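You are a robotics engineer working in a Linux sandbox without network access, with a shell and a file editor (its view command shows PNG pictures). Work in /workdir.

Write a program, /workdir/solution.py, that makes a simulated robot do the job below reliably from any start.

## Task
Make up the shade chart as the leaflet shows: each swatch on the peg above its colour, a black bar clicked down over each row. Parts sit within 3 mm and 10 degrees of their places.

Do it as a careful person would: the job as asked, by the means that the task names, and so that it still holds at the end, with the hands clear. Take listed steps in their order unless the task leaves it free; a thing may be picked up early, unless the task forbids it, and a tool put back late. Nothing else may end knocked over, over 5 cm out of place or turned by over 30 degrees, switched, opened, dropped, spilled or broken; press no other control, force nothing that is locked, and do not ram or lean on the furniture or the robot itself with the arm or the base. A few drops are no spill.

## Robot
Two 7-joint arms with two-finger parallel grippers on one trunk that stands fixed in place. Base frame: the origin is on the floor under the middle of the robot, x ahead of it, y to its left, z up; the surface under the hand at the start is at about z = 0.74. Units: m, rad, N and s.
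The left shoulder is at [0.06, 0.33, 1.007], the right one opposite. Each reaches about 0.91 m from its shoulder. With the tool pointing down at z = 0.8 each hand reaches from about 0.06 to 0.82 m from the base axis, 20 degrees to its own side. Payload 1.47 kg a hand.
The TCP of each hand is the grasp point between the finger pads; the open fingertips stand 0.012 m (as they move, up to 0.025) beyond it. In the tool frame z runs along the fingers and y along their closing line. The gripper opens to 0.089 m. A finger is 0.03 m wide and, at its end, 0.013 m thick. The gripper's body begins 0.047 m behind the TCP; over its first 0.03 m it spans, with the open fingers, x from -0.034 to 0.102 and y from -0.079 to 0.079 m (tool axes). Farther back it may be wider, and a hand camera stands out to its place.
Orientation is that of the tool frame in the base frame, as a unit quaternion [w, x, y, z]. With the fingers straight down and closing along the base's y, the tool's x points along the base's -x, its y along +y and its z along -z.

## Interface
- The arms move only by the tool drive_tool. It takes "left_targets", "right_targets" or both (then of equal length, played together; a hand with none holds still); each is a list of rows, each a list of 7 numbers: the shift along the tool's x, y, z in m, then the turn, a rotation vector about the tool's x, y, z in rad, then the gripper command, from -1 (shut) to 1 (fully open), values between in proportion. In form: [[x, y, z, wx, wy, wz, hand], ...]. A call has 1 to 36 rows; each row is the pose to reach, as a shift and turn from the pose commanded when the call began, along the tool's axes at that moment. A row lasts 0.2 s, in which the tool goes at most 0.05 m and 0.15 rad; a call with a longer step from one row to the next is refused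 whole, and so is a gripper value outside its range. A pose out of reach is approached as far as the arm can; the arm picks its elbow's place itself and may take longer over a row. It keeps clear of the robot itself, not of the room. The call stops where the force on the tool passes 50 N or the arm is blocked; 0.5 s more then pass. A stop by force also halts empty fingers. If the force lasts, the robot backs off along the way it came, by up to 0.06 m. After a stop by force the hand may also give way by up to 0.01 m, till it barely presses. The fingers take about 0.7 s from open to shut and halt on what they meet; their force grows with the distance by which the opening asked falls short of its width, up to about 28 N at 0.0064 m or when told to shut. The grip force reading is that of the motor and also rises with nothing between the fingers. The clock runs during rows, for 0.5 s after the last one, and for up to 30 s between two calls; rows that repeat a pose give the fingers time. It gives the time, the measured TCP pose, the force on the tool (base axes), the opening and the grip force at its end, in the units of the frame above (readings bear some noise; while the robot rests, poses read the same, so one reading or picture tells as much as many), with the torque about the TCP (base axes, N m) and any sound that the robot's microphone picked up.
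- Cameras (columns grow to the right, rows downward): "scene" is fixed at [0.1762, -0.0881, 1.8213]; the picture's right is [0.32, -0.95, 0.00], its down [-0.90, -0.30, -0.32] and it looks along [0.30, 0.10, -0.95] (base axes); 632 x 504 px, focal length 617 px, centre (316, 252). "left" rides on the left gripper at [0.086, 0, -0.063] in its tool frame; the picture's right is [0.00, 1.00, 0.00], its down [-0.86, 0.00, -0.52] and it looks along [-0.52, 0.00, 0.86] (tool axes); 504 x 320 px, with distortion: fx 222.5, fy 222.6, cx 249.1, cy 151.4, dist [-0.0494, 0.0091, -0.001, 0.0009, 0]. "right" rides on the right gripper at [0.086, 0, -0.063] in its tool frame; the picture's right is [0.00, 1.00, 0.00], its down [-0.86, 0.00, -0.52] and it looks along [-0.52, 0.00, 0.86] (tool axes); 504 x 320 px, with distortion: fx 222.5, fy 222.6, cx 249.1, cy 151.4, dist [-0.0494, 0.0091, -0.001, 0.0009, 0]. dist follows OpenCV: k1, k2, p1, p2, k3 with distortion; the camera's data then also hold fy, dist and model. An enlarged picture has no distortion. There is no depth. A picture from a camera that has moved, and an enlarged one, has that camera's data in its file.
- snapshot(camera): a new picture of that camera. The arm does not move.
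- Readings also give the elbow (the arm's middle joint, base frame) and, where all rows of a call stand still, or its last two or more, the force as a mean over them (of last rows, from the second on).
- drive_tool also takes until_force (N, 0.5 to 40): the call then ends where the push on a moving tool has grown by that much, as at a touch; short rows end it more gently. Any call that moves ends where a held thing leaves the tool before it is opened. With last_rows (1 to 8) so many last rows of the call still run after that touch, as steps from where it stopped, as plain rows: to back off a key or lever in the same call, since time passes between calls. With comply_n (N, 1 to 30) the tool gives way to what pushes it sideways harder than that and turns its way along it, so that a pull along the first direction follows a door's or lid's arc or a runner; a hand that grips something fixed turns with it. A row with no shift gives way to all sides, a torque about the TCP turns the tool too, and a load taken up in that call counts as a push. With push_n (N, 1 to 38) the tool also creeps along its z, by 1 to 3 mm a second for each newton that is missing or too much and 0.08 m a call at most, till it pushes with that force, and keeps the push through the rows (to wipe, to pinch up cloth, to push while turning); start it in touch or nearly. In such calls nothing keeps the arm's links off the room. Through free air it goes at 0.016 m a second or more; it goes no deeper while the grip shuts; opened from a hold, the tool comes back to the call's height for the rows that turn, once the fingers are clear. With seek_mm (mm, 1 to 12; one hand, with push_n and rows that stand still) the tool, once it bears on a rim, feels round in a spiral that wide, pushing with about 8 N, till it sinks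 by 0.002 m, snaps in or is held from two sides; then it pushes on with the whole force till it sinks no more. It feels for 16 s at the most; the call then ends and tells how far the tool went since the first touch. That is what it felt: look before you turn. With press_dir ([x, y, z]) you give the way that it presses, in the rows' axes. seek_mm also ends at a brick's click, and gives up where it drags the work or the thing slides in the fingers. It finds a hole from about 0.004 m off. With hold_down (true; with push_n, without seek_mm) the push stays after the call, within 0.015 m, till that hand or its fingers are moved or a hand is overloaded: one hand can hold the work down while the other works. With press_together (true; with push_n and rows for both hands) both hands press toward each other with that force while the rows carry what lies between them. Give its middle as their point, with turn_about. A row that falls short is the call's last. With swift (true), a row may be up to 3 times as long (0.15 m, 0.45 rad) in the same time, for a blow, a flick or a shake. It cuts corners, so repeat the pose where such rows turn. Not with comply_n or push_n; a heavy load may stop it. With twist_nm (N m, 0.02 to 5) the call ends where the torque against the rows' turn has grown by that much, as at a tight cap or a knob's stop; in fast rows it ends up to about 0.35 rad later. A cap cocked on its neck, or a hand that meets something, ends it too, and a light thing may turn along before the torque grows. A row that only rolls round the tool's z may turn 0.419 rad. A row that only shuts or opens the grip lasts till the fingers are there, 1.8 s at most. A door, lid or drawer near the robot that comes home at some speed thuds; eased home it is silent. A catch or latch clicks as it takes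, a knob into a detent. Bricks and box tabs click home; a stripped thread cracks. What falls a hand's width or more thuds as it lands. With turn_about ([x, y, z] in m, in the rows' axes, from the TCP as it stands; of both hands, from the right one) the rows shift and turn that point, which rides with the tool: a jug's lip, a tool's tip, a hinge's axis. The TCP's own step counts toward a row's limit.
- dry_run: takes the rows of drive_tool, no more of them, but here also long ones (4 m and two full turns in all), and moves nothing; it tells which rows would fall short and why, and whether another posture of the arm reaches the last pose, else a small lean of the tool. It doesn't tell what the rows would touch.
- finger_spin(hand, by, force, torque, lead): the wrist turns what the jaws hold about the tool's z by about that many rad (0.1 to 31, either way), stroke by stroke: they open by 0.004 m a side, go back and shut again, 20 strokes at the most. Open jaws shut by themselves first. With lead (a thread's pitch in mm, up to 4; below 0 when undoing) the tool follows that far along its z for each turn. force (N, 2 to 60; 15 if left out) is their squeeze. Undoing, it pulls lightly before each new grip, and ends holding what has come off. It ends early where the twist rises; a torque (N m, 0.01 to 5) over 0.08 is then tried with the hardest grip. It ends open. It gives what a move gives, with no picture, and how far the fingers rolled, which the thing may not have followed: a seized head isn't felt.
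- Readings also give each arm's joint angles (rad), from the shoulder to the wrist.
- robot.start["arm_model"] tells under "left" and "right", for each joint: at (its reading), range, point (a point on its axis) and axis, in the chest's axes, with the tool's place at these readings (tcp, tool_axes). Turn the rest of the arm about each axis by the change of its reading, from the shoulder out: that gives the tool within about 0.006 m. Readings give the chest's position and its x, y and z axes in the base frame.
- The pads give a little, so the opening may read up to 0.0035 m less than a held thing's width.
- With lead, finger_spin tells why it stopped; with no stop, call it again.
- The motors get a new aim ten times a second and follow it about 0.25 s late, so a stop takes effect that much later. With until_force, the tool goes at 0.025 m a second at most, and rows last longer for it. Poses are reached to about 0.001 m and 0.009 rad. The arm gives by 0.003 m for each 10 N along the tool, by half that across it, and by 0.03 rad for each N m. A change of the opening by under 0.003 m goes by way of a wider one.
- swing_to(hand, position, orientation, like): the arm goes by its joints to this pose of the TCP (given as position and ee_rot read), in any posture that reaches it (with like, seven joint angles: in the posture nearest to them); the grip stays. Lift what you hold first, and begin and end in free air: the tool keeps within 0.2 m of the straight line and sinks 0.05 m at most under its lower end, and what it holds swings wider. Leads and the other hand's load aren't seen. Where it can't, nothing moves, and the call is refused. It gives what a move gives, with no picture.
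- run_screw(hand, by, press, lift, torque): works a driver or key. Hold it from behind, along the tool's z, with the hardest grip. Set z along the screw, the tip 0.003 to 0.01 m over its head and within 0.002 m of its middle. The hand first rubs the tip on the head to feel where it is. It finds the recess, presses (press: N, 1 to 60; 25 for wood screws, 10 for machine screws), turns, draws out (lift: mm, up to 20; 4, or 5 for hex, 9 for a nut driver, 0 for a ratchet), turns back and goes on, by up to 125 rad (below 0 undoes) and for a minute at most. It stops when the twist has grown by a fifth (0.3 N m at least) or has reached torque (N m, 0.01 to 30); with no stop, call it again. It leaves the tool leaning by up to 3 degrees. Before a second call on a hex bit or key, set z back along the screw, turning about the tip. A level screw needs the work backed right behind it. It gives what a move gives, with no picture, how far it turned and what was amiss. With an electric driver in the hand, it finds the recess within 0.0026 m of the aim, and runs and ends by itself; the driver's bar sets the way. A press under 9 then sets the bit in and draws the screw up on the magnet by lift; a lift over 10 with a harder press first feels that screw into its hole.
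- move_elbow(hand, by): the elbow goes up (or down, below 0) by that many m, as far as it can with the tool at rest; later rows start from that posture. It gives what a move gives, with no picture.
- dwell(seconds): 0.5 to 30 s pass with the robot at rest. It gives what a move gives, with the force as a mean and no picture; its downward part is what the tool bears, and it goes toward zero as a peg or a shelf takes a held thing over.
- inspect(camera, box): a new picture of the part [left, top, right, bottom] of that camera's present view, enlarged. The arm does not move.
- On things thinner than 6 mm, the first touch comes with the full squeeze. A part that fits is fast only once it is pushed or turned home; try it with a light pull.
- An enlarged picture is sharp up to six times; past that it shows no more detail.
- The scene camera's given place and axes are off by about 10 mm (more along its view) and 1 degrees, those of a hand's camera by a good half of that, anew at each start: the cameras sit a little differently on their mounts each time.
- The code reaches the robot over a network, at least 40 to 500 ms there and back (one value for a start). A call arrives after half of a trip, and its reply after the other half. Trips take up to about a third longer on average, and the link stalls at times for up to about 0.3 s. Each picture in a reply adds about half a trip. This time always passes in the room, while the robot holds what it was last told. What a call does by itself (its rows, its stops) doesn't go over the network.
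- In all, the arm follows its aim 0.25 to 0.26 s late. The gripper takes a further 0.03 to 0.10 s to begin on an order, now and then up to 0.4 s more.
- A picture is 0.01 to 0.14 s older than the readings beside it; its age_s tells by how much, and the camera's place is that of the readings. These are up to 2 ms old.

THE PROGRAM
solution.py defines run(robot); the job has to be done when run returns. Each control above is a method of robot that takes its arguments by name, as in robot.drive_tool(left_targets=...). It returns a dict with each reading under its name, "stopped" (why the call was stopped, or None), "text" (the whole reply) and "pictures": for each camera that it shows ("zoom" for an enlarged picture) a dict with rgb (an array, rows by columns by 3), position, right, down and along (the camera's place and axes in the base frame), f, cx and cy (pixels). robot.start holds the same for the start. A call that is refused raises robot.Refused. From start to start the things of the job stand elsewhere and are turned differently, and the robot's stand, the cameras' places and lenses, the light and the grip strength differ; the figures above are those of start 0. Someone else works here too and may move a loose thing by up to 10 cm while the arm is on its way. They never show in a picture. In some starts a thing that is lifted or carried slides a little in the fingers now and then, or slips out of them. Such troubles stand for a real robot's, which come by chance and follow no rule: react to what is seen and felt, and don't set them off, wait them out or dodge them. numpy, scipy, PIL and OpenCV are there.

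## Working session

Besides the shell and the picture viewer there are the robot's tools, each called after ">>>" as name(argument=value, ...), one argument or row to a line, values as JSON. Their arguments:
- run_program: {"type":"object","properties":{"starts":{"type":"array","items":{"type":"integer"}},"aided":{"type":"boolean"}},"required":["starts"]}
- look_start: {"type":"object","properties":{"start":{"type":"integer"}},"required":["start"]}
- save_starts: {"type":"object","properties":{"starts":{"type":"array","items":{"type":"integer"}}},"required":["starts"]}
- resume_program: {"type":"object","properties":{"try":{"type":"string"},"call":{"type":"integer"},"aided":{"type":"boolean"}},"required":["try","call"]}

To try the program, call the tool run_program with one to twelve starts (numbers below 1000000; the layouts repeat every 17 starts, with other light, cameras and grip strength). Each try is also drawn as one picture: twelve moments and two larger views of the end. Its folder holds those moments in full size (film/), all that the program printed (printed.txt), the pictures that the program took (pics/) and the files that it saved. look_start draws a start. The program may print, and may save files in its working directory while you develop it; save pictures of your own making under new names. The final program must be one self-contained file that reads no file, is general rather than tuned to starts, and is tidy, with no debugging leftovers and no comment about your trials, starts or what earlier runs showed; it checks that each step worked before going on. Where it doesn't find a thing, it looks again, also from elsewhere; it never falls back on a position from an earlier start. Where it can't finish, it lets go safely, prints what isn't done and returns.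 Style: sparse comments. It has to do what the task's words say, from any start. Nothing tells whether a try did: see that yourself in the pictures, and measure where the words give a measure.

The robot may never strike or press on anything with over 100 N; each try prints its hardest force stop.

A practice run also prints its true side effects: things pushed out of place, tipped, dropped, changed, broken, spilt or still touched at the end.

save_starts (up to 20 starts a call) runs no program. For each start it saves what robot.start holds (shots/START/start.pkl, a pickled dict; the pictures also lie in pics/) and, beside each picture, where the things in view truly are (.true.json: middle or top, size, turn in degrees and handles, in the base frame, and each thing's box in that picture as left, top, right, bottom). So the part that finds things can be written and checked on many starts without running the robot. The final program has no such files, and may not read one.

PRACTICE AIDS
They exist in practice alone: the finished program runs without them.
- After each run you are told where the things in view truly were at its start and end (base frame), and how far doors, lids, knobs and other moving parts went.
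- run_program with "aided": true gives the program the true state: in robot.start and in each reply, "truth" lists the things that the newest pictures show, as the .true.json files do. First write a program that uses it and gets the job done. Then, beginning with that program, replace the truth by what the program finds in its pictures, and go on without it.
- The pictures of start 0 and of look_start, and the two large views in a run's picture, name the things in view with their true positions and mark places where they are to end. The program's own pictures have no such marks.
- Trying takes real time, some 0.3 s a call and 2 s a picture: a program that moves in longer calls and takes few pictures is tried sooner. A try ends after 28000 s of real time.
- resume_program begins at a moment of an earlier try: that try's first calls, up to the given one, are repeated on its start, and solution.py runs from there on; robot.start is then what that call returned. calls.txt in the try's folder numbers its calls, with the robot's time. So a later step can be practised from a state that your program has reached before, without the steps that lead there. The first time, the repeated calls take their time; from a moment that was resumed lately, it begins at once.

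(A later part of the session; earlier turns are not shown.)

```bash
cd /workdir && cat src/p4_room.py src/p5_parts.py src/p5z_grips.py
```

```text
def find_leaflet(pictures, board):
    """The leaflet stands somewhere beyond the board and is brighter than what is round it."""
    top = LEAFLET_LENGTH * np.array([np.cos(LEAFLET_LEAN), 0, np.sin(LEAFLET_LEAN)])
    side = np.array([0, LEAFLET_WIDTH / 2, 0])
    face = (-np.sin(LEAFLET_LEAN), 0, np.cos(LEAFLET_LEAN))
    shape = edge([side, -side, top - side, top + side, side], 0.025, (0.5, 0.3, 0.2), normal=face)
    trials = grid(np.arange(0.14, 0.40, 0.012), np.arange(-0.3, 0.3, 0.02), np.arange(-0.45, 0.46, 0.06))
    trials[:, :2] += board[:2, 3]
    scores = sum(edge_score(p, shape, pose(*trials.T[:2], TABLE, trials[:, 2]), 0.012) for p in pictures)
    found = []
    for x, y, yaw in trials[np.argsort(-scores)[:6]]:
        place = lying(pose(x, y, TABLE, yaw))
        shift, quality = search(pictures, lambda eye: shape, place, (0.01, 0.02, 0.04), 0.012, rounds=3, samples=120)
        found.append((place(*shift), quality))
    return max(found, key=score)[0]


def find_wall(pictures, board):
    """The y of the wall beside the table: there the colour changes sharply along a straight line."""
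    xs, ys = board[0, 3] + np.arange(-0.15, 0.3, 0.015), np.arange(0.40, 0.80, 0.002)
    points = grid(xs, ys, [TABLE]).reshape(len(xs), len(ys), 3)
    steps = []
    for picture in pictures:
        colour = picture.sample(points)
        steps.append(colour[:, :-6, 0] - colour[:, 6:, 0])
    strength = np.nan_to_num(np.tanh(np.vstack(steps) / 0.3)).mean(0)
    return ys[3 + strength.argmax()] + WALL_GAP


def box(half_x, half_y, height):
    return grid((-half_x, half_x), (-half_y, half_y), (0, height))


TUFT_POINTS = np.array([(x, width * np.cos(a), 0.0047 + depth * np.sin(a))
                        for x, width, depth in zip(*TUFT) for a in np.linspace(0, 2 * np.pi, 12, endpoint=False)])
TAB_FACES = [np.vstack([edge(rectangle(*TAB[:2], z), 0.002), edge(rectangle(*SLOT, z), 0.0013, ANY, 1.5)]) for z in (0, TAB[2])]
SWATCH_DOUBT = (0.003, 0.003, 0.005, 0.1, 0.15, 0.15)
TURNED_OVER = pose(z=TAB[2], roll=np.pi)


def swatch_model(eye):
    tuft = silhouette(TUFT_POINTS, eye, 0.003, ANY, 0.6)
    return np.vstack([TAB_FACES[int(eye[2] > 0)], tuft[tuft[:, 0] < -0.016]])


def swatch_guesses(picture, centre, half):
    """Poses near a point at which the picture shows a dark slot in a tab with something like a tuft beside it."""
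    step = 0.0013
    frame = pose(*centre)
    tops = picture.plan(raised(frame, TAB[2]), half, half, step).mean(-1)
    tops = np.nan_to_num(tops - np.nanmedian(tops))
    colours = picture.plan(raised(frame, 0.005), half, half, step)
    ground = cv2.medianBlur(np.uint8(40 * np.nan_to_num(colours, nan=np.nanmedian(colours))), 51) / 40
    grain = np.sqrt(blur(((colours - blur(colours, 1)) ** 2).mean(-1), 1.5))
    odd = np.nan_to_num(np.tanh(norm(colours - ground, axis=-1) / 0.6 + grain / 0.15)).astype(np.float32)

    x, y = np.meshgrid(*[np.arange(-50, 51) * step] * 2)
    along, across = abs(y) < SLOT[1] - step / 2, abs(x) < SLOT[0] - step / 2
    slot = along & across
    tab = (abs(x) < TAB[0] - step / 2) & (abs(y) < TAB[1] - step / 2)
    sides = [tab & side for side in (along & (x > SLOT[0]), along & (x < -SLOT[0]), across & (y > SLOT[1]), across & (y < -SLOT[1]))]
    sides = [np.float32(side / side.sum() - slot / slot.sum())[39:-39, 39:-39] for side in sides]
    tuft = (np.interp(-x, -np.array(TUFT[0]), TUFT[1], right=-1) > abs(y)) & (x < -0.015)
    around = (cv2.dilate(np.uint8(tuft), np.ones((11, 11))) > 0) & ~tuft & (x < -0.02)
    tuft = np.float32(tuft / tuft.sum() - 0.5 * around / around.sum())

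    def respond(angle):
        framed = np.min([correlate(tops, turned(side, angle)) for side in sides], 0)
        return np.clip(framed, 0, 0.7) * correlate(odd, turned(tuft, angle))

    best, yaw = best_turn(respond, np.radians(np.arange(0, 360, 15.0)))
    return [at_pixel(frame, best.shape, step, *at, yaw[at]) for at in peaks(best, 8, 0.12)[:30]]


def tuft_colour(picture, T):
    """The tuft's colour against the white of its tab."""
    T = T if T[2, 2] > 0 else T @ TURNED_OVER
    tuft = picture.sample(apply(T, grid(np.linspace(-0.044, -0.02, 12), np.linspace(-0.005, 0.005, 9), [0.008])))
    tab = picture.sample(apply(T, grid(np.linspace(-0.008, 0.008, 9), (-0.006, -0.0045, 0.0045, 0.006), [TAB[2]])))
    return np.median(tuft, 0) - np.median(tab, 0)


def dot_colours(pictures, board):
    """Each dot's colour against the white of the sheet."""
    inside = DOTS[:, None] + grid((-0.007, 0, 0.007), (-0.004, 0, 0.004), [0])
    beside = DOTS[:, None] + grid((-0.008, 0, 0.008), (-0.017, 0.017), [0])
    return np.nanmedian([np.median(p.sample(apply(board, inside)), 1) - np.median(p.sample(apply(board, beside)), 1) for p in pictures], 0)


def face_up(pictures, T):
    """The swatch's pose, turned over if need be: strands show on its top, its underside is smooth."""
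    x, y = np.meshgrid(np.arange(-0.046, -0.024, 0.0003), np.arange(-0.006, 0.006, 0.0003))
    points = apply(T, np.stack([x, y, 0 * x + 0.006], -1)) + (0, 0, 0.003)
    tufts = [cv2.blur(picture.sample(points).mean(-1), (7, 1)) for picture in pictures]
    grain = abs(np.array([tuft - blur(tuft, 3) for tuft in tufts]))
    if np.isfinite(grain).mean() < 0.3 or (np.nanmedian(grain) > 0.011) == (T[2, 2] > 0):
        return T
    return T @ TURNED_OVER


def fit_swatch(picture, guess):
    """The best fit to a tab at this place, with the tuft at either end; the swatch is taken to lie flat if that fits."""
    poses = guess @ pose(*grid((-0.001, 0, 0.001), (-0.001, 0, 0.001), [0], np.arange(0, np.pi, 0.1)).T)
    scores = edge_score(picture, TAB_FACES[1], poses, 0.001)
    ways = [T for T in poses[scores.argmax()] @ pose(yaw=[0, np.pi]) if np.isfinite(tuft_colour(picture, T)).all()]
    if scores.max() < 0.5 or not ways:
        return guess, 0
    flat = max((fit([picture], swatch_model, lying(T), (0.0015, 0.0015, 0.1), 0.0015) for T in ways), key=score)
    if not 0.4 < score(flat) < 0.85:
        return flat
    tilted = max((fit([picture], swatch_model, loose(T), SWATCH_DOUBT, 0.002) for T in ways), key=score)
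    return tilted if score(tilted) > score(flat) + 0.05 else flat


def find_swatches(picture, centre, half, possible):
    """Pose, quality and colour of the swatches that lie wholly in the picture, at places that are possible."""
    found = []
    for guess in filter(possible, swatch_guesses(picture, centre, half)):
        T, quality = fit_swatch(picture, guess)
        colour = tuft_colour(picture, T)
        if quality > 0.75 and np.isfinite(colour).all():
            found.append((face_up([picture], T), quality, colour))
    return found


BAR_TOP = edge(rectangle(*BAR), 0.002)
BAR_TOP = np.vstack([BAR_TOP[(abs(BAR_TOP[:, 0]) > BAR[0] - 1e-4) | (np.arange(len(BAR_TOP)) % 3 == 0)]]
                    + [edge(ring((x, 0, BAR[2]), HOLE, HOLE, 12), 0.002) for x in (-POST_Y, POST_Y)])


def bar_model(eye):
    """The top may gleam and the shadow be as dark as the bar, so the edges may have any tint."""
    foot = silhouette(box(*BAR), eye, 0.006, ANY, 0.15)
    return np.vstack([BAR_TOP, foot[foot[:, 2] < 0.001]])


def bar_guesses(picture, centre, half):
    """Poses near a point at which the picture shows a dark stripe of a bar's size."""
    step = 0.003
    frame = raised(pose(*centre), 0.006)
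    light = picture.plan(raised(frame, BAR[2] / 2), half, half, step).max(-1)
    valley = cv2.morphologyEx(np.nan_to_num(light), cv2.MORPH_BLACKHAT, np.ones((11, 11)))
    dark = np.where(np.isfinite(light), np.tanh(valley / 0.4), 0).astype(np.float32)
    x, y = np.meshgrid(*[np.arange(-46, 47) * step] * 2)
    bar = (abs(x) < BAR[0]) & (abs(y) < BAR[1])
    beside = (abs(x) < BAR[0]) & (abs(y) > 0.011) & (abs(y) < 0.019)
    beyond = (abs(x) > BAR[0] + 0.002) & (abs(x) < BAR[0] + 0.015) & (abs(y) < BAR[1])
    model = np.float32(bar / bar.sum() - 0.8 * beside / beside.sum() - 0.2 * beyond / beyond.sum())
    best, yaw = best_turn(lambda a: correlate(dark, turned(model, a)), np.radians(np.arange(0, 180, 2.0)))
    return [at_pixel(frame, best.shape, step, *at, yaw[at]) for at in peaks(best, 5, 0.35)[:6]]


def trace_bar(pictures, guess):
    """The pose near a guess at which all pictures together best show a bar's long edges, and then its ends."""
    xs, ys, zs = np.linspace(-0.08, 0.08, 5), np.arange(-0.026, 0.026, 0.001), np.arange(0, 0.045, 0.002)
    level = pose(*guess[:2, 3], TABLE, heading(guess))
    shapes = [bar_model(apply(inv(guess), picture.origin)) for picture in pictures]
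    poses = level @ pose(*grid(xs, ys, zs).T)
    volume = sum(edge_score(p, shape[abs(shape[:, 0]) < 0.02], poses) for p, shape in zip(pictures, shapes))
    volume = np.pad(volume.reshape(len(xs), len(ys), len(zs)), ((0, 0), (8, 8), (12, 12)))
    y, z, swerve, climb = np.mgrid[:len(ys), :len(zs), -6:7, -11:12].reshape(4, -1)
    along = np.linspace(-1, 1, len(xs))[:, None]
    lines = volume[np.arange(len(xs))[:, None], np.int32(8.5 + y + along * swerve), np.int32(12.5 + z + along * climb)]
    k = np.where(z >= abs(climb), lines.sum(0), 0).argmax()
    line = level @ pose(0, ys[y[k]], zs[z[k]], swerve[k] * 0.001 / xs[-1], -climb[k] * 0.002 / xs[-1])
    poses = line @ pose(np.arange(-0.09, 0.09, 0.0007))
    ends = sum(edge_score(p, shape[abs(shape[:, 0]) > 0.1], poses) for p, shape in zip(pictures, shapes))
    return poses[ends.argmax()]


def fit_bar(pictures, guess, doubt):
    """Other things have straight edges too, so being darker than the ground on both sides adds to the quality."""
    T, quality = fit(pictures, bar_model, loose(guess), doubt, 0.002)
    across = apply(T, grid(np.linspace(-0.095, 0.095, 20), (-0.015, 0, 0.015), [BAR[2]]))
    left, middle, right = np.vstack([picture.sample(across).max(-1).reshape(-1, 3) for picture in pictures]).T
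    darkness = np.minimum(left, right) - middle
    darkness = darkness[np.isfinite(darkness)]
    return T, quality + (0.3 * np.clip(np.median(darkness), 0, 0.4) if len(darkness) else 0)


def find_bars(pictures, centre, half, possible):
    """Pose and quality of the bars near a point."""
    found = []
    for guess in (g for picture in pictures for g in bar_guesses(picture, centre, half)):
        if possible(guess) and not any(in_line(guess, T, 0.008) for T, quality in found if quality > 0.68):
            found.append(fit_bar(pictures, trace_bar(pictures, guess), (0.0015, 0.001, 0.001, 0.006, 0.01, 0.005)))
    return [(T, quality) for T, quality in found if quality > 0.57 and possible(T)]


def in_line(A, B, within=0.012):
    x, y, _ = apply(inv(A), B[:3, 3])
    return abs(x) < 0.15 and abs(y) < within and abs(A[:3, 0] @ B[:3, 0]) > 0.99


def same_tab(A, B):
    return norm(apply(A, (0, 0, TAB[2] / 2))[:2] - apply(B, (0, 0, TAB[2] / 2))[:2]) < 0.013


def distinct(findings, same):
    """The clearest finding of each thing, the clearest first."""
    kept = []
    for finding in sorted(findings, key=score, reverse=True):
        if not any(same(finding[0], other[0]) for other in kept):
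            kept.append(finding)
    return kept


def colour_costs(tufts, dots):
    """How unlike each tuft is to each dot. Tufts look darker than print, and hue counts for more than brightness."""
    tufts, dots = (colours - 0.65 * colours.mean(-1, keepdims=True) for colours in (np.array(tufts) + 0.15, dots))
    return cdist(tufts, dots, 'sqeuclidean')


SWATCH_POINTS = np.vstack([TUFT_POINTS, box(*TAB), edge(rectangle(*TAB), 0.005)[:, :3],
                           grid(np.linspace(-0.045, -0.015, 5), [0], [0.009])])
BAR_POINTS = np.vstack([edge(rectangle(*BAR[:2], z), 0.008)[:, :3] for z in (0, BAR[2])])
BOARD_POINTS = np.vstack([edge(rectangle(*BOARD[:2], 0), 0.008)[:, :3], *(peg + box(0.004, 0.002, PEG_TOP) for peg in PEGS),
                          *(ring(at, 0.0065, 0.0065, 6) for at in grid(ROWS, (-POST_Y, POST_Y), [POST_SHOULDER])),
                          grid(ROWS, (-POST_Y, POST_Y), [POST_TOP])])


def fingertip(opening):
    """How far the fingers end beyond the TCP."""
    return TIP - FINGER_LINK + np.sqrt(FINGER_LINK ** 2 - np.maximum(opening / 2 - 0.009, 0) ** 2)


def hand_poses(x, y, yaw, lean, clearance, width=0.0):
    """Tool poses that bring the fingertips to a place, so high over its level; leaning puts the camera on top."""
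    tip = fingertip(width)
    ahead = -tip * np.sin(lean) + PAD * np.clip(lean / 0.7, -1, 1) * np.cos(lean)
    height = clearance + tip * np.cos(lean) + PAD * abs(np.sin(lean))
    return pose(x, y, height, yaw) @ pose(-ahead, pitch=lean) @ TOOL_DOWN


def approach(T):
    """For tool poses at the work: the pose from which the hand comes down, and the pose itself."""
    return np.stack([raised(T @ pose(z=-0.035), 0.035), T], -3)


def resting(T, points):
    """The same attitude, with the middle of the points over the origin and the lowest of them on its level."""
    points = apply(T, points)
    return pose(*-points.mean(0)[:2], -points[:, 2].min()) @ T


class Grips:
    """Ways to take hold of a thing to seat, turn or shift it: tool poses in its frame, widths, and penalties."""

    def __init__(self, use, poses, widths, penalties):
        self.use, self.poses, self.widths, self.penalties = use, poses, widths + 0 * penalties, penalties

    @classmethod
    def on_tab(cls):
        """Set back a little, so that the pads stay clear of the tuft."""
        yaw, lean, clearance = grid((0, np.pi), (-0.3, -0.15, 0, 0.2, 0.4, 0.6, 0.8, 0.95), (0.002, 0.0055)).T
        poses = pose(0.0025) @ hand_poses(0, 0, yaw, lean, clearance)
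        return cls('seat', poses, 2 * TAB[1], 0.8 * abs(lean) + 0.05 * yaw + 300 * (clearance - 0.002))

    @classmethod
    def from_behind(cls):
        """Low from behind the tab of a swatch that lies upside down."""
        lean = np.array([1.0, 1.1, 1.2, 1.3])
        return cls('turn', TURNED_OVER @ hand_poses(-0.003, 0, 0, lean, 0.003), 2 * TAB[1], 5 * (1.3 - lean))

    @classmethod
    def anyhow(cls, T):
        """With the fingertips level, on the tab or the tuft of a swatch that lies in any attitude."""
        x, yaw, lean, depth = grid((0, -0.034), np.radians(np.arange(0, 360, 15)), (-0.25, 0, 0.4, 0.8), (0.004, 0.001)).T
        frames = inv(T) @ pose(*apply(T, np.c_[x, 0 * x, 0.006 + 0.03 * x]).T, heading(T) + yaw)
        points = apply(inv(frames), SWATCH_POINTS)
        across = np.where((abs(points[..., 0]) < PAD) & (points[..., 2] > -depth[:, None]), points[..., 1], np.nan)
        low, high = np.nanmin(across, 1), np.nanmax(across, 1)
        poses = frames @ hand_poses(0, (low + high) / 2, 0, lean, -depth, high - low)
        return cls('shift', poses, high - low, 0.5 * abs(lean) + 2 * abs(np.sin(yaw)) - 15 * x + 400 * (0.004 - depth))

    @classmethod
    def on_bar(cls):
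        """Off its middle, so that the hand's camera sees one of the holes."""
        x, yaw, lean, clearance = grid((-0.04, -0.057, -0.075, -0.095), (0, np.pi), (-0.2, 0, 0.25, 0.5, 0.8), (0.0015, 0.004)).T
        poses = pose(yaw=yaw) @ hand_poses(x, 0, 0, lean, clearance)
        return cls('seat', poses, 2 * BAR[1], abs(lean) - 30 * (x + 0.04) + 400 * (clearance - 0.0015))


def crowding(tools, widths, room, obstacles):
    """How much other things are in the way of the hand at these poses, and the play that its fingers can have there."""
    plays = np.array([0.012, 0.007, 0.004])
    half, tip = widths[:, None] / 2, fingertip(widths)[:, None]
    x, y, z = np.moveaxis(apply(inv(tools), obstacles), -1, 0)
    body = np.max([abs(x - 0.034) - 0.068, abs(y) - 0.079, z + 0.047], 0).min(1) - 0.002
    clear = np.max([abs(x) - PAD, z - tip, half - 0.002 - abs(y)], 0)
    outside = abs(y) - half - FINGER - 0.16 * np.maximum(tip - z, 0)
    gaps = np.array([np.minimum(body, np.maximum(clear, outside - play / 2).min(1)) for play in plays])
    penalties = 400 * np.maximum(0.003 - gaps, 0) + 10 * (gaps < 0) + 80 * (plays[0] - plays)[:, None]
    corners = apply(tools, grid((-1, 1), (-1, 1), [1]) * np.c_[PAD + 0 * tip, half + FINGER + 0.004, tip][:, None])
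    sunk = (TABLE + BOARD[2] * (room.off_board(corners) < 0) - corners[..., 2]).max(1)
    return penalties.min(0) + 10 * (sunk > 0.001) + 400 * np.maximum(sunk, 0), plays[penalties.argmin(0)]
```

```bash
cd /workdir && cat src/p6_body.py src/p7_plan.py src/p8_arm.py
```

```text
def revolve(axis, angles):
    K, a = np.cross(np.eye(3), axis), angles[:, None, None]
    return np.eye(3) + np.sin(a) * K + (1 - np.cos(a)) * (K @ K)


class Linkage:
    """The kinematics and the bulk of one arm, for many postures at once."""

    # Spheres in the tool frame: x, y, z, radius.
    HAND = np.array([(x, y, z, 0.022) for x in (-0.014, 0.014) for y in (-0.058, 0, 0.058) for z in (-0.067, -0.11)]
                    + [(0.086, 0, -0.065, 0.024), (0.05, 0, -0.075, 0.025), (0, 0, -0.15, 0.048)])
    TIPS = np.array([(x, y, z, 0.006) for x in (-0.011, 0.011) for y, z in ((-0.05, 0.006), (0, 0.019), (0.05, 0.006))])

    def __init__(self, start, side):
        model = start['arm_model'][side]
        self.outward = 1 if side == 'left' else -1
        self.at, limits = np.array(model['at']), np.array(model['range'])
        self.points = np.array(model['point']) + start['chest position']
        self.axes = np.array(model['axis']) / norm(model['axis'], axis=1)[:, None]
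        self.tool = pose(*(np.array(model['tcp']) + start['chest position']))
        self.tool[:3, :3] = Rotation.from_matrix(np.transpose(model['tool_axes'])).as_matrix()
        self.shoulder = self.points[0]
        self.low = np.maximum(limits[:, 0] + 0.12, (-9, -9, -9, 0.62, -9, 0.33, -9))
        self.high = np.minimum(limits[:, 1] - 0.12, (9, 9, 9, 2.85, 9, 2.1, 9))

    def forward(self, q):
        T = np.tile(np.eye(4), (len(q), 1, 1))
        points, axes = [], []
        for i in range(7):
            points.append(apply(T, self.points[i]))
            axes.append(T[:, :3, :3] @ self.axes[i])
            T[:, :3, :3] = T[:, :3, :3] @ revolve(self.axes[i], q[:, i] - self.at[i])
            T[:, :3, 3] = points[-1] - T[:, :3, :3] @ self.points[i]
        return T @ self.tool, np.stack(points, 1), np.stack(axes, 1)

    def guess(self, targets, swivel):
        reach = apply(targets, (0, 0, -0.247)) - self.shoulder
        q = np.tile([0, 0.5, 0, 1.6, 0, 1.0, 0], (len(targets), 1))
        q[:, 2] = 2 * swivel * self.axes[0, 2]
        q[:, 0] = np.arctan2(reach[:, 1], reach[:, 0]) * self.axes[0, 2] - q[:, 2]
        tool, _, axes = self.forward(q)
        D = inv(tool) @ targets
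        q[:, 6] = np.arctan2(D[:, 1, 0] - D[:, 0, 1], D[:, 0, 0] + D[:, 1, 1]) * (axes[:, 6] * tool[:, :3, 2]).sum(1)
        return q

    def converge(self, q, targets, swivel=None):
        """Move postures to the targets, by the least motion unless the elbow's swivel to the right is given."""
        q, todo = q.copy(), np.arange(len(q))
        for _ in range(20):
            tool, points, axes = self.forward(q[todo])
            turn = Rotation.from_matrix(targets[todo, :3, :3] @ np.swapaxes(tool[:, :3, :3], 1, 2)).as_rotvec()
            error = np.c_[targets[todo, :3, 3] - tool[:, :3, 3], 0.3 * turn]
            J = np.concatenate([np.cross(axes, tool[:, None, :3, 3] - points), 0.3 * axes], 2)
            if swivel is not None:
                error = np.c_[error, 0.3 * (swivel[todo] - axes[:, 3, 2])]
                J = np.concatenate([J, 0.3 * np.cross(axes, axes[:, 3:4])[..., 2:] * (np.arange(7) < 3)[:, None]], 2)
            step = np.linalg.solve(J @ np.swapaxes(J, 1, 2) + 2e-5 * np.eye(7), J @ error[..., None])[..., 0]
            q[todo] += step / np.maximum(1, abs(step).max(1, keepdims=True) / 0.5)
            q[:, [3, 5]] = np.maximum(q[:, [3, 5]], self.low[[3, 5]] + 1e-3)
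            todo = todo[norm(error, axis=1) > 3e-4]
            if not len(todo):
                break
        return q, ~np.isin(np.arange(len(q)), todo)

    def in_range(self, q):
        return ((q > self.low) & (q < self.high)).all(1)

    def solve(self, targets, swivel):
        """Postures that reach the targets, and which of them do."""
        q, good = self.converge(self.guess(targets, swivel), targets, swivel)
        twisted = np.cos(q[:, 2]) < 0
        q[twisted, :3] = q[twisted, :3] * (1, -1, 1) + (np.pi, 0, np.pi)
        q = (q + np.pi) % (2 * np.pi) - np.pi
        return q, good & self.in_range(q)

    def spheres(self, q):
        """The tool's poses, and middles and radii of spheres that cover column, upper arm, forearm and hand."""
        tool, points, axes = self.forward(q)
        shoulder, elbow, wrist, out = points[:, 1], points[:, 3], points[:, 5], self.outward * axes
        links = [shoulder - (0, 0, 0.16), shoulder - (0, 0, 0.08), shoulder, (shoulder + points[:, 2]) / 2, points[:, 2],
                 elbow + 0.085 * out[:, 3], elbow + 0.02 * out[:, 3], 0.65 * elbow + 0.35 * wrist,
                 0.3 * elbow + 0.7 * wrist + 0.06 * out[:, 5], wrist + 0.072 * out[:, 5], wrist, points[:, 6]]
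        middles = np.concatenate([np.stack(links, 1), apply(tool, self.HAND[:, :3])], 1)
        return tool, middles, np.r_[np.full(len(links), 0.05), self.HAND[:, 3]]


class Room:
    """What the arms have to keep clear of."""

    def __init__(self, wall, board, leaflet):
        self.wall, self.board, self.leaflet = wall, board, leaflet

    def upright_gaps(self, middles, radii):
        x, y, z = np.moveaxis(apply(inv(self.leaflet), middles), -1, 0)
        sine, cosine = np.sin(LEAFLET_LEAN), np.cos(LEAFLET_LEAN)
        leaflet = np.max([z * cosine - x * sine, abs(y) - LEAFLET_WIDTH / 2, z - LEAFLET_LENGTH * sine], 0)
        behind = self.leaflet[0, 3] + 0.22 - middles[..., 0]
        return (np.stack([self.wall - middles[..., 1], leaflet, behind], 1) - radii).min(-1)

    def off_board(self, points):
        """How far outside the board's outline points are."""
        return (abs(apply(inv(self.board), points)[..., :2]) - BOARD[:2]).max(-1)

    def height(self, middles, radii):
        """Above the table, or above the pegs where the board is."""
        pegs = BOARD[2] + PEG_TOP
        return (middles[..., 2] - radii - TABLE - np.clip(pegs + radii - self.off_board(middles), 0, pegs)).min(-1)


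class Planner:
    """Finds postures for one arm and ways between them."""

    SWIVELS = (0.3, 0.1, 0.55)
    MARGINS = np.array([0.012, 0.02, 0.02, 0.04, 0.04, 0.008, 0.03])

    def __init__(self, start, side, room):
        self.linkage, self.room = Linkage(start, side), room
        self.q = self.rest = np.array(start[side + '_joint angles'])
        self.other, self.random = None, np.random.default_rng(0)

    def gaps(self, q, load):
        """Room to spare toward wall, leaflet, back wall, the arm itself, the resting arm, and under hand and load."""
        tool, middles, radii = self.linkage.spheres(q)
        _, others, other_radii = self.other.linkage.spheres(self.other.rest[None])
        apart = (cdist(middles.reshape(-1, 3), others[0]) - other_radii).min(1).reshape(len(q), -1) - radii
        folded = norm(middles[:, 9:, None] - middles[:, None, :4], axis=-1).min(2) - radii[9:] - radii[0]
        load = np.vstack([Linkage.TIPS, load])
        ends = apply(tool, load[:, :3])
        upright = self.room.upright_gaps(np.concatenate([middles, ends], 1), np.r_[radii, load[:, 3]])
        heights = np.c_[self.room.height(middles, radii), self.room.height(ends, load[:, 3])]
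        return tool, np.c_[upright, folded.min(1), apart.min(1), heights] - self.MARGINS

    def postures(self, chains, load=NO_LOAD):
        """For each chain of tool poses the best posture at its first pose, and its cost (infinite if there is none)."""
        swivel = np.repeat(self.SWIVELS, len(chains))
        chains = np.concatenate([chains] * len(self.SWIVELS))
        first, good = self.linkage.solve(chains[:, 0], swivel)
        cost = np.where(good, 0.3 * abs(swivel - self.SWIVELS[0]), np.inf)
        for k in range(chains.shape[1]):
            live = np.flatnonzero(np.isfinite(cost))
            if not len(live):
                break
            q, good = self.linkage.converge(first[live], chains[live, k])
            gaps = self.gaps(q, load)[1]
            good &= self.linkage.in_range(q) & (gaps[:, :6] > 0).all(1) & (abs(q - first[live]).max(1) < 1)
            strains = 15 * (0.03 - gaps[:, :5].min(1)), 0.55 - q[:, 5], 0.9 - q[:, 3], 0.6 * (abs(q[:, 4]) - 1.6)
            cost[live] += np.where(good, np.maximum(strains, 0).sum(0) / chains.shape[1], np.inf)
        cost = cost.reshape(len(self.SWIVELS), -1)
        return first.reshape(*cost.shape, 7)[cost.argmin(0), np.arange(cost.shape[1])], cost.min(0)

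    def swings(self, starts, ends, load, least):
        """The lengths of straight swings in joint space; infinite where one is not clear or strays."""
        along = np.linspace(0, 1, 20)[:, None]
        tool, gaps = self.gaps((starts[:, None] + along * (ends - starts)[:, None]).reshape(-1, 7), load)
        path = tool[:, :3, 3].reshape(len(starts), -1, 3)
        stray = norm(path - path[:, :1] - along * (path[:, -1:] - path[:, :1]), axis=-1).max(1)
        sink = path[:, [0, -1], 2].min(1) - path[..., 2].min(1)
        clear = (gaps >= least).reshape(len(starts), -1).all(1) & (stray < 0.15) & (sink < 0.035)
        return np.where(clear, norm(np.diff(path, axis=1) * (1, 1, 2), axis=-1).sum(1) + 0.05 * norm(ends - starts, axis=1), np.inf)

    def route(self, start, goal, load, direct=True):
        """The postures to swing through on the way to the goal, or None."""
        least = np.minimum(self.gaps(np.array([start, goal]), load)[1].min(0) - 0.004, 0)
        if direct and np.isfinite(self.swings(start[None], goal[None], load, least)[0]):
            return [goal]
        for spread in (0.08, 0.2, 0.4):
            share = np.repeat(self.random.uniform(0.1, 0.9, (150, 2)), (6, 1), axis=1)
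            vias = start + share * (goal - start) + self.random.normal(0, spread, (150, 7))
            vias = np.clip(vias, self.linkage.low, self.linkage.high)
            vias = vias[(self.gaps(vias, load)[1] > 0.005).all(1)]
            if len(vias):
                length = sum(self.swings(vias, np.tile(end, (len(vias), 1)), load, least) for end in (start, goal))
                if np.isfinite(length.min()):
                    return [vias[length.argmin()], goal]
        return None


def twist(T):
    return np.r_[T[:3, 3], Rotation.from_matrix(T[:3, :3]).as_rotvec()]


class Arm(Planner):
    """One arm with its hand and camera."""

    PARKING = {'left': (0.33, 0.30, 1.1), 'right': (0.36, -0.46, 1.0)}

    def __init__(self, robot, side, room):
        super().__init__(robot.start, side, room)
        self.robot, self.side = robot, side
        self.read(robot.start)
        self.lens, self.lens_tool, self.aim = Picture(robot.start['pictures'][side]), self.T, self.T
        self.mount, self.width, self.parked = np.zeros(6), FULL_OPEN, False
        self.held, self.bulk, self.heard = None, NO_LOAD, ''

    @property
    def load(self):
        return NO_LOAD if self.held is None else np.c_[apply(self.held, self.bulk[:, :3]), self.bulk[:, 3]]

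    def read(self, reply):
        w, *xyz = reply[self.side + '_ee_rot']
        self.T = pose(*reply[self.side + '_position'])
        self.T[:3, :3] = Rotation.from_quat([*xyz, w]).as_matrix()
        self.q = np.array(reply[self.side + '_joint angles'])
        self.opening, self.force = reply[self.side + '_opening'], np.array(reply[self.side + '_contact_force'])

    def command(self, control, target, **arguments):
        """Send a move; tell whether something stopped it."""
        try:
            reply = control(**arguments)
        except self.robot.Refused as refusal:
            raise NoWay(f'the {self.side} arm was refused a move: {refusal}') from refusal
        self.read(reply)
        self.aim, self.parked = self.T if reply['stopped'] else target, False
        self.heard += ''.join(line for line in reply['text'].splitlines() if line.startswith('heard'))
        if self.held is not None and self.opening < 0.006:
            self.held = None
            raise Lost('it slipped out of the fingers')
        return bool(reply['stopped'])

    def slide(self, target, **options):
        """A straight move of the tool; it makes up for most of the last move's error."""
        row = twist(inv(self.T) @ target) - 0.3 * twist(inv(self.T) @ self.aim)
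        n = int(min(36, 1 + max(norm(row[:3]) / 0.025, norm(row[3:]) / 0.12)))
        rows = [[*(row * k / n).tolist(), 2 * self.width / FULL_OPEN - 1] for k in range(1, n + 1)]
        return self.command(self.robot.drive_tool, target, **{self.side + '_targets': rows}, **options)

    def grip(self, width):
        self.width = min(float(width), FULL_OPEN)
        self.command(self.robot.drive_tool, self.aim, **{self.side + '_targets': [[0.0] * 6 + [2 * self.width / FULL_OPEN - 1]]})

    def descend(self, target, heights, force):
        """Step down toward a pose until the hand meets that force; tell how far above the pose it then is."""
        for height in heights:
            if self.slide(raised(target, height), until_force=force) or self.force[2] > force:
                break
        return self.T[2, 3] - target[2, 3]

    def rise(self):
        """Straight up, and back along the fingers, until the hand is over everything on the table."""
        if self.gaps(self.q[None], self.load)[1][0, -2:].min() < 0.01:
            start = self.T
            self.slide(raised(start, 0.02))
            self.slide(approach(start)[0])

    def release(self, play):
        width, self.held = self.opening + play, None
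        self.grip(width)
        self.rise()

    def swing(self, goal):
        """In stages where the load would tip far in one go."""
        up = self.linkage.forward(np.linspace(self.q, goal, 20))[0][:, 2, :3]
        tipping = 0 if self.held is None else norm(np.diff(up, axis=0), axis=1).sum()
        for q in np.linspace(self.q, goal, 2 + int(tipping / 0.45))[1:]:
            target = self.linkage.forward(q[None])[0][0]
            *xyz, w = Rotation.from_matrix(target[:3, :3]).as_quat().tolist()
            if self.command(self.robot.swing_to, target, hand=self.side, position=target[:3, 3].tolist(),
                            orientation=[w, *xyz], like=q.tolist()):
                raise Trouble(f'the {self.side} arm was stopped on its way')

    def detour(self, goal):
        """A way to a posture by way of one high over the table."""
        middle = self.room.board[:3, 3] + (-0.05, 0.15 * self.linkage.outward, 0)
        stops, cost = self.postures(self.lookouts(middle, 0.28)[0][:, None], self.load)
        for k in np.argsort(cost + abs(stops - (self.q + goal) / 2).max(1))[:4]:
            legs = self.route(self.q, stops[k], self.load), self.route(stops[k], goal, self.load)
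            if np.isfinite(cost[k]) and all(legs):
                return legs[0] + legs[1]
        raise NoWay(f'the {self.side} arm finds no way')

    def travel(self, goal):
        """Swing to a posture; where a swing is refused, try another way."""
        for attempt in range(3):
            way = self.route(self.q, goal, self.load, direct=attempt == 0) or self.detour(goal)
            with contextlib.suppress(NoWay):
                for q in way:
                    self.swing(q)
                return
        raise NoWay(f'the {self.side} arm is refused every way')

    def go(self, chains, penalty=0.0):
        """Go to the first pose of the best of these chains of poses, and tell which that is."""
        self.rise()
        q, cost = self.postures(chains, self.load)
        cost += penalty + 0.06 * abs(q - self.q).max(1)
        for k in np.argsort(cost)[:min(5, np.isfinite(cost).sum())]:
            with contextlib.suppress(NoWay):
                self.travel(q[k])
                return k
        raise NoWay(f'the {self.side} arm cannot get there')

    def park(self):
        if not self.parked:
            poses = pose(*self.PARKING[self.side], self.linkage.outward * np.arange(0, 3, 0.5)) @ TOOL_DOWN
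            self.go(poses[:, None], np.arange(len(poses)))
            self.rest, self.parked = self.q, True

    def take_turn(self):
        """Get the other arm out of the way, and the fingers out of the camera's view."""
        self.other.park()
        if self.held is None and self.width < FULL_OPEN:
            self.rise()
            self.grip(FULL_OPEN)

    def lookouts(self, point, distance):
        """Tool poses from which the camera faces a point, and how slanted each view is."""
        yaw, lean, aside = grid(np.linspace(-np.pi, np.pi, 12, endpoint=False), (-0.2, 0.1, 0.4, 0.7), (0.1, 0.3)).T
        T = pose(*point, yaw, lean) @ TOOL_DOWN
        sight = np.stack([-np.sin(CAMERA_TILT - aside), 0 * yaw, np.cos(CAMERA_TILT - aside)], -1)
        return T @ pose(*(-distance * sight - CAMERA).T), abs(CAMERA_TILT - aside - lean)

    def look(self, points=None):
        """A picture from the hand's camera, enlarged to these points of the room if any are given."""
        if points is None:
            picture = Picture(self.robot.snapshot(camera=self.side)['pictures'][self.side], self.mount)
        else:
            picture = Picture(self.robot.inspect(camera=self.side, box=self.window(points))['pictures']['zoom'], self.mount)
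        finger = np.vstack([grid((-PAD, PAD), (0, 0.013), [0]), grid((-PAD, PAD), (0, 0.022), [-0.055])])
        for side in (1, -1):
            picture.hide(apply(self.T, (finger + (0, self.opening / 2, fingertip(self.opening))) * (1, side, 1)))
        return picture

    def window(self, points):
        pixels = self.lens.remount(self.mount).project(apply(self.lens_tool @ inv(self.T), points))
        size = np.array(self.lens.log.shape[1::-1])
        pixels = np.clip(pixels, 0, size)
        half = size / 2 * np.clip(1.2 * (np.ptp(pixels, axis=0) / size).max(), 0.2, 1)
        middle = np.clip((pixels.min(0) + pixels.max(0)) / 2, half, size - half)
        return np.r_[middle - half, middle + half].round().astype(int).tolist()

    def views(self, point, distances, half=None):
        """Pictures of a place: the first from straight above, the others from directions as different as can be."""
        self.take_turn()
        pictures, taken = [], []
        for distance in distances:
            poses, slant = self.lookouts(point, distance)
            places, axes = apply(poses, CAMERA) - point, poses[:, :3, :3].reshape(-1, 9)
            traits = np.c_[2 * places / distance, axes]
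            taken.append(traits[self.go(poses[:, None], -cdist(traits, taken).min(1) if taken else slant)])
            pictures.append(self.look(None if half is None else point + grid((-half, half), (-half, half), [0])))
        return pictures
```

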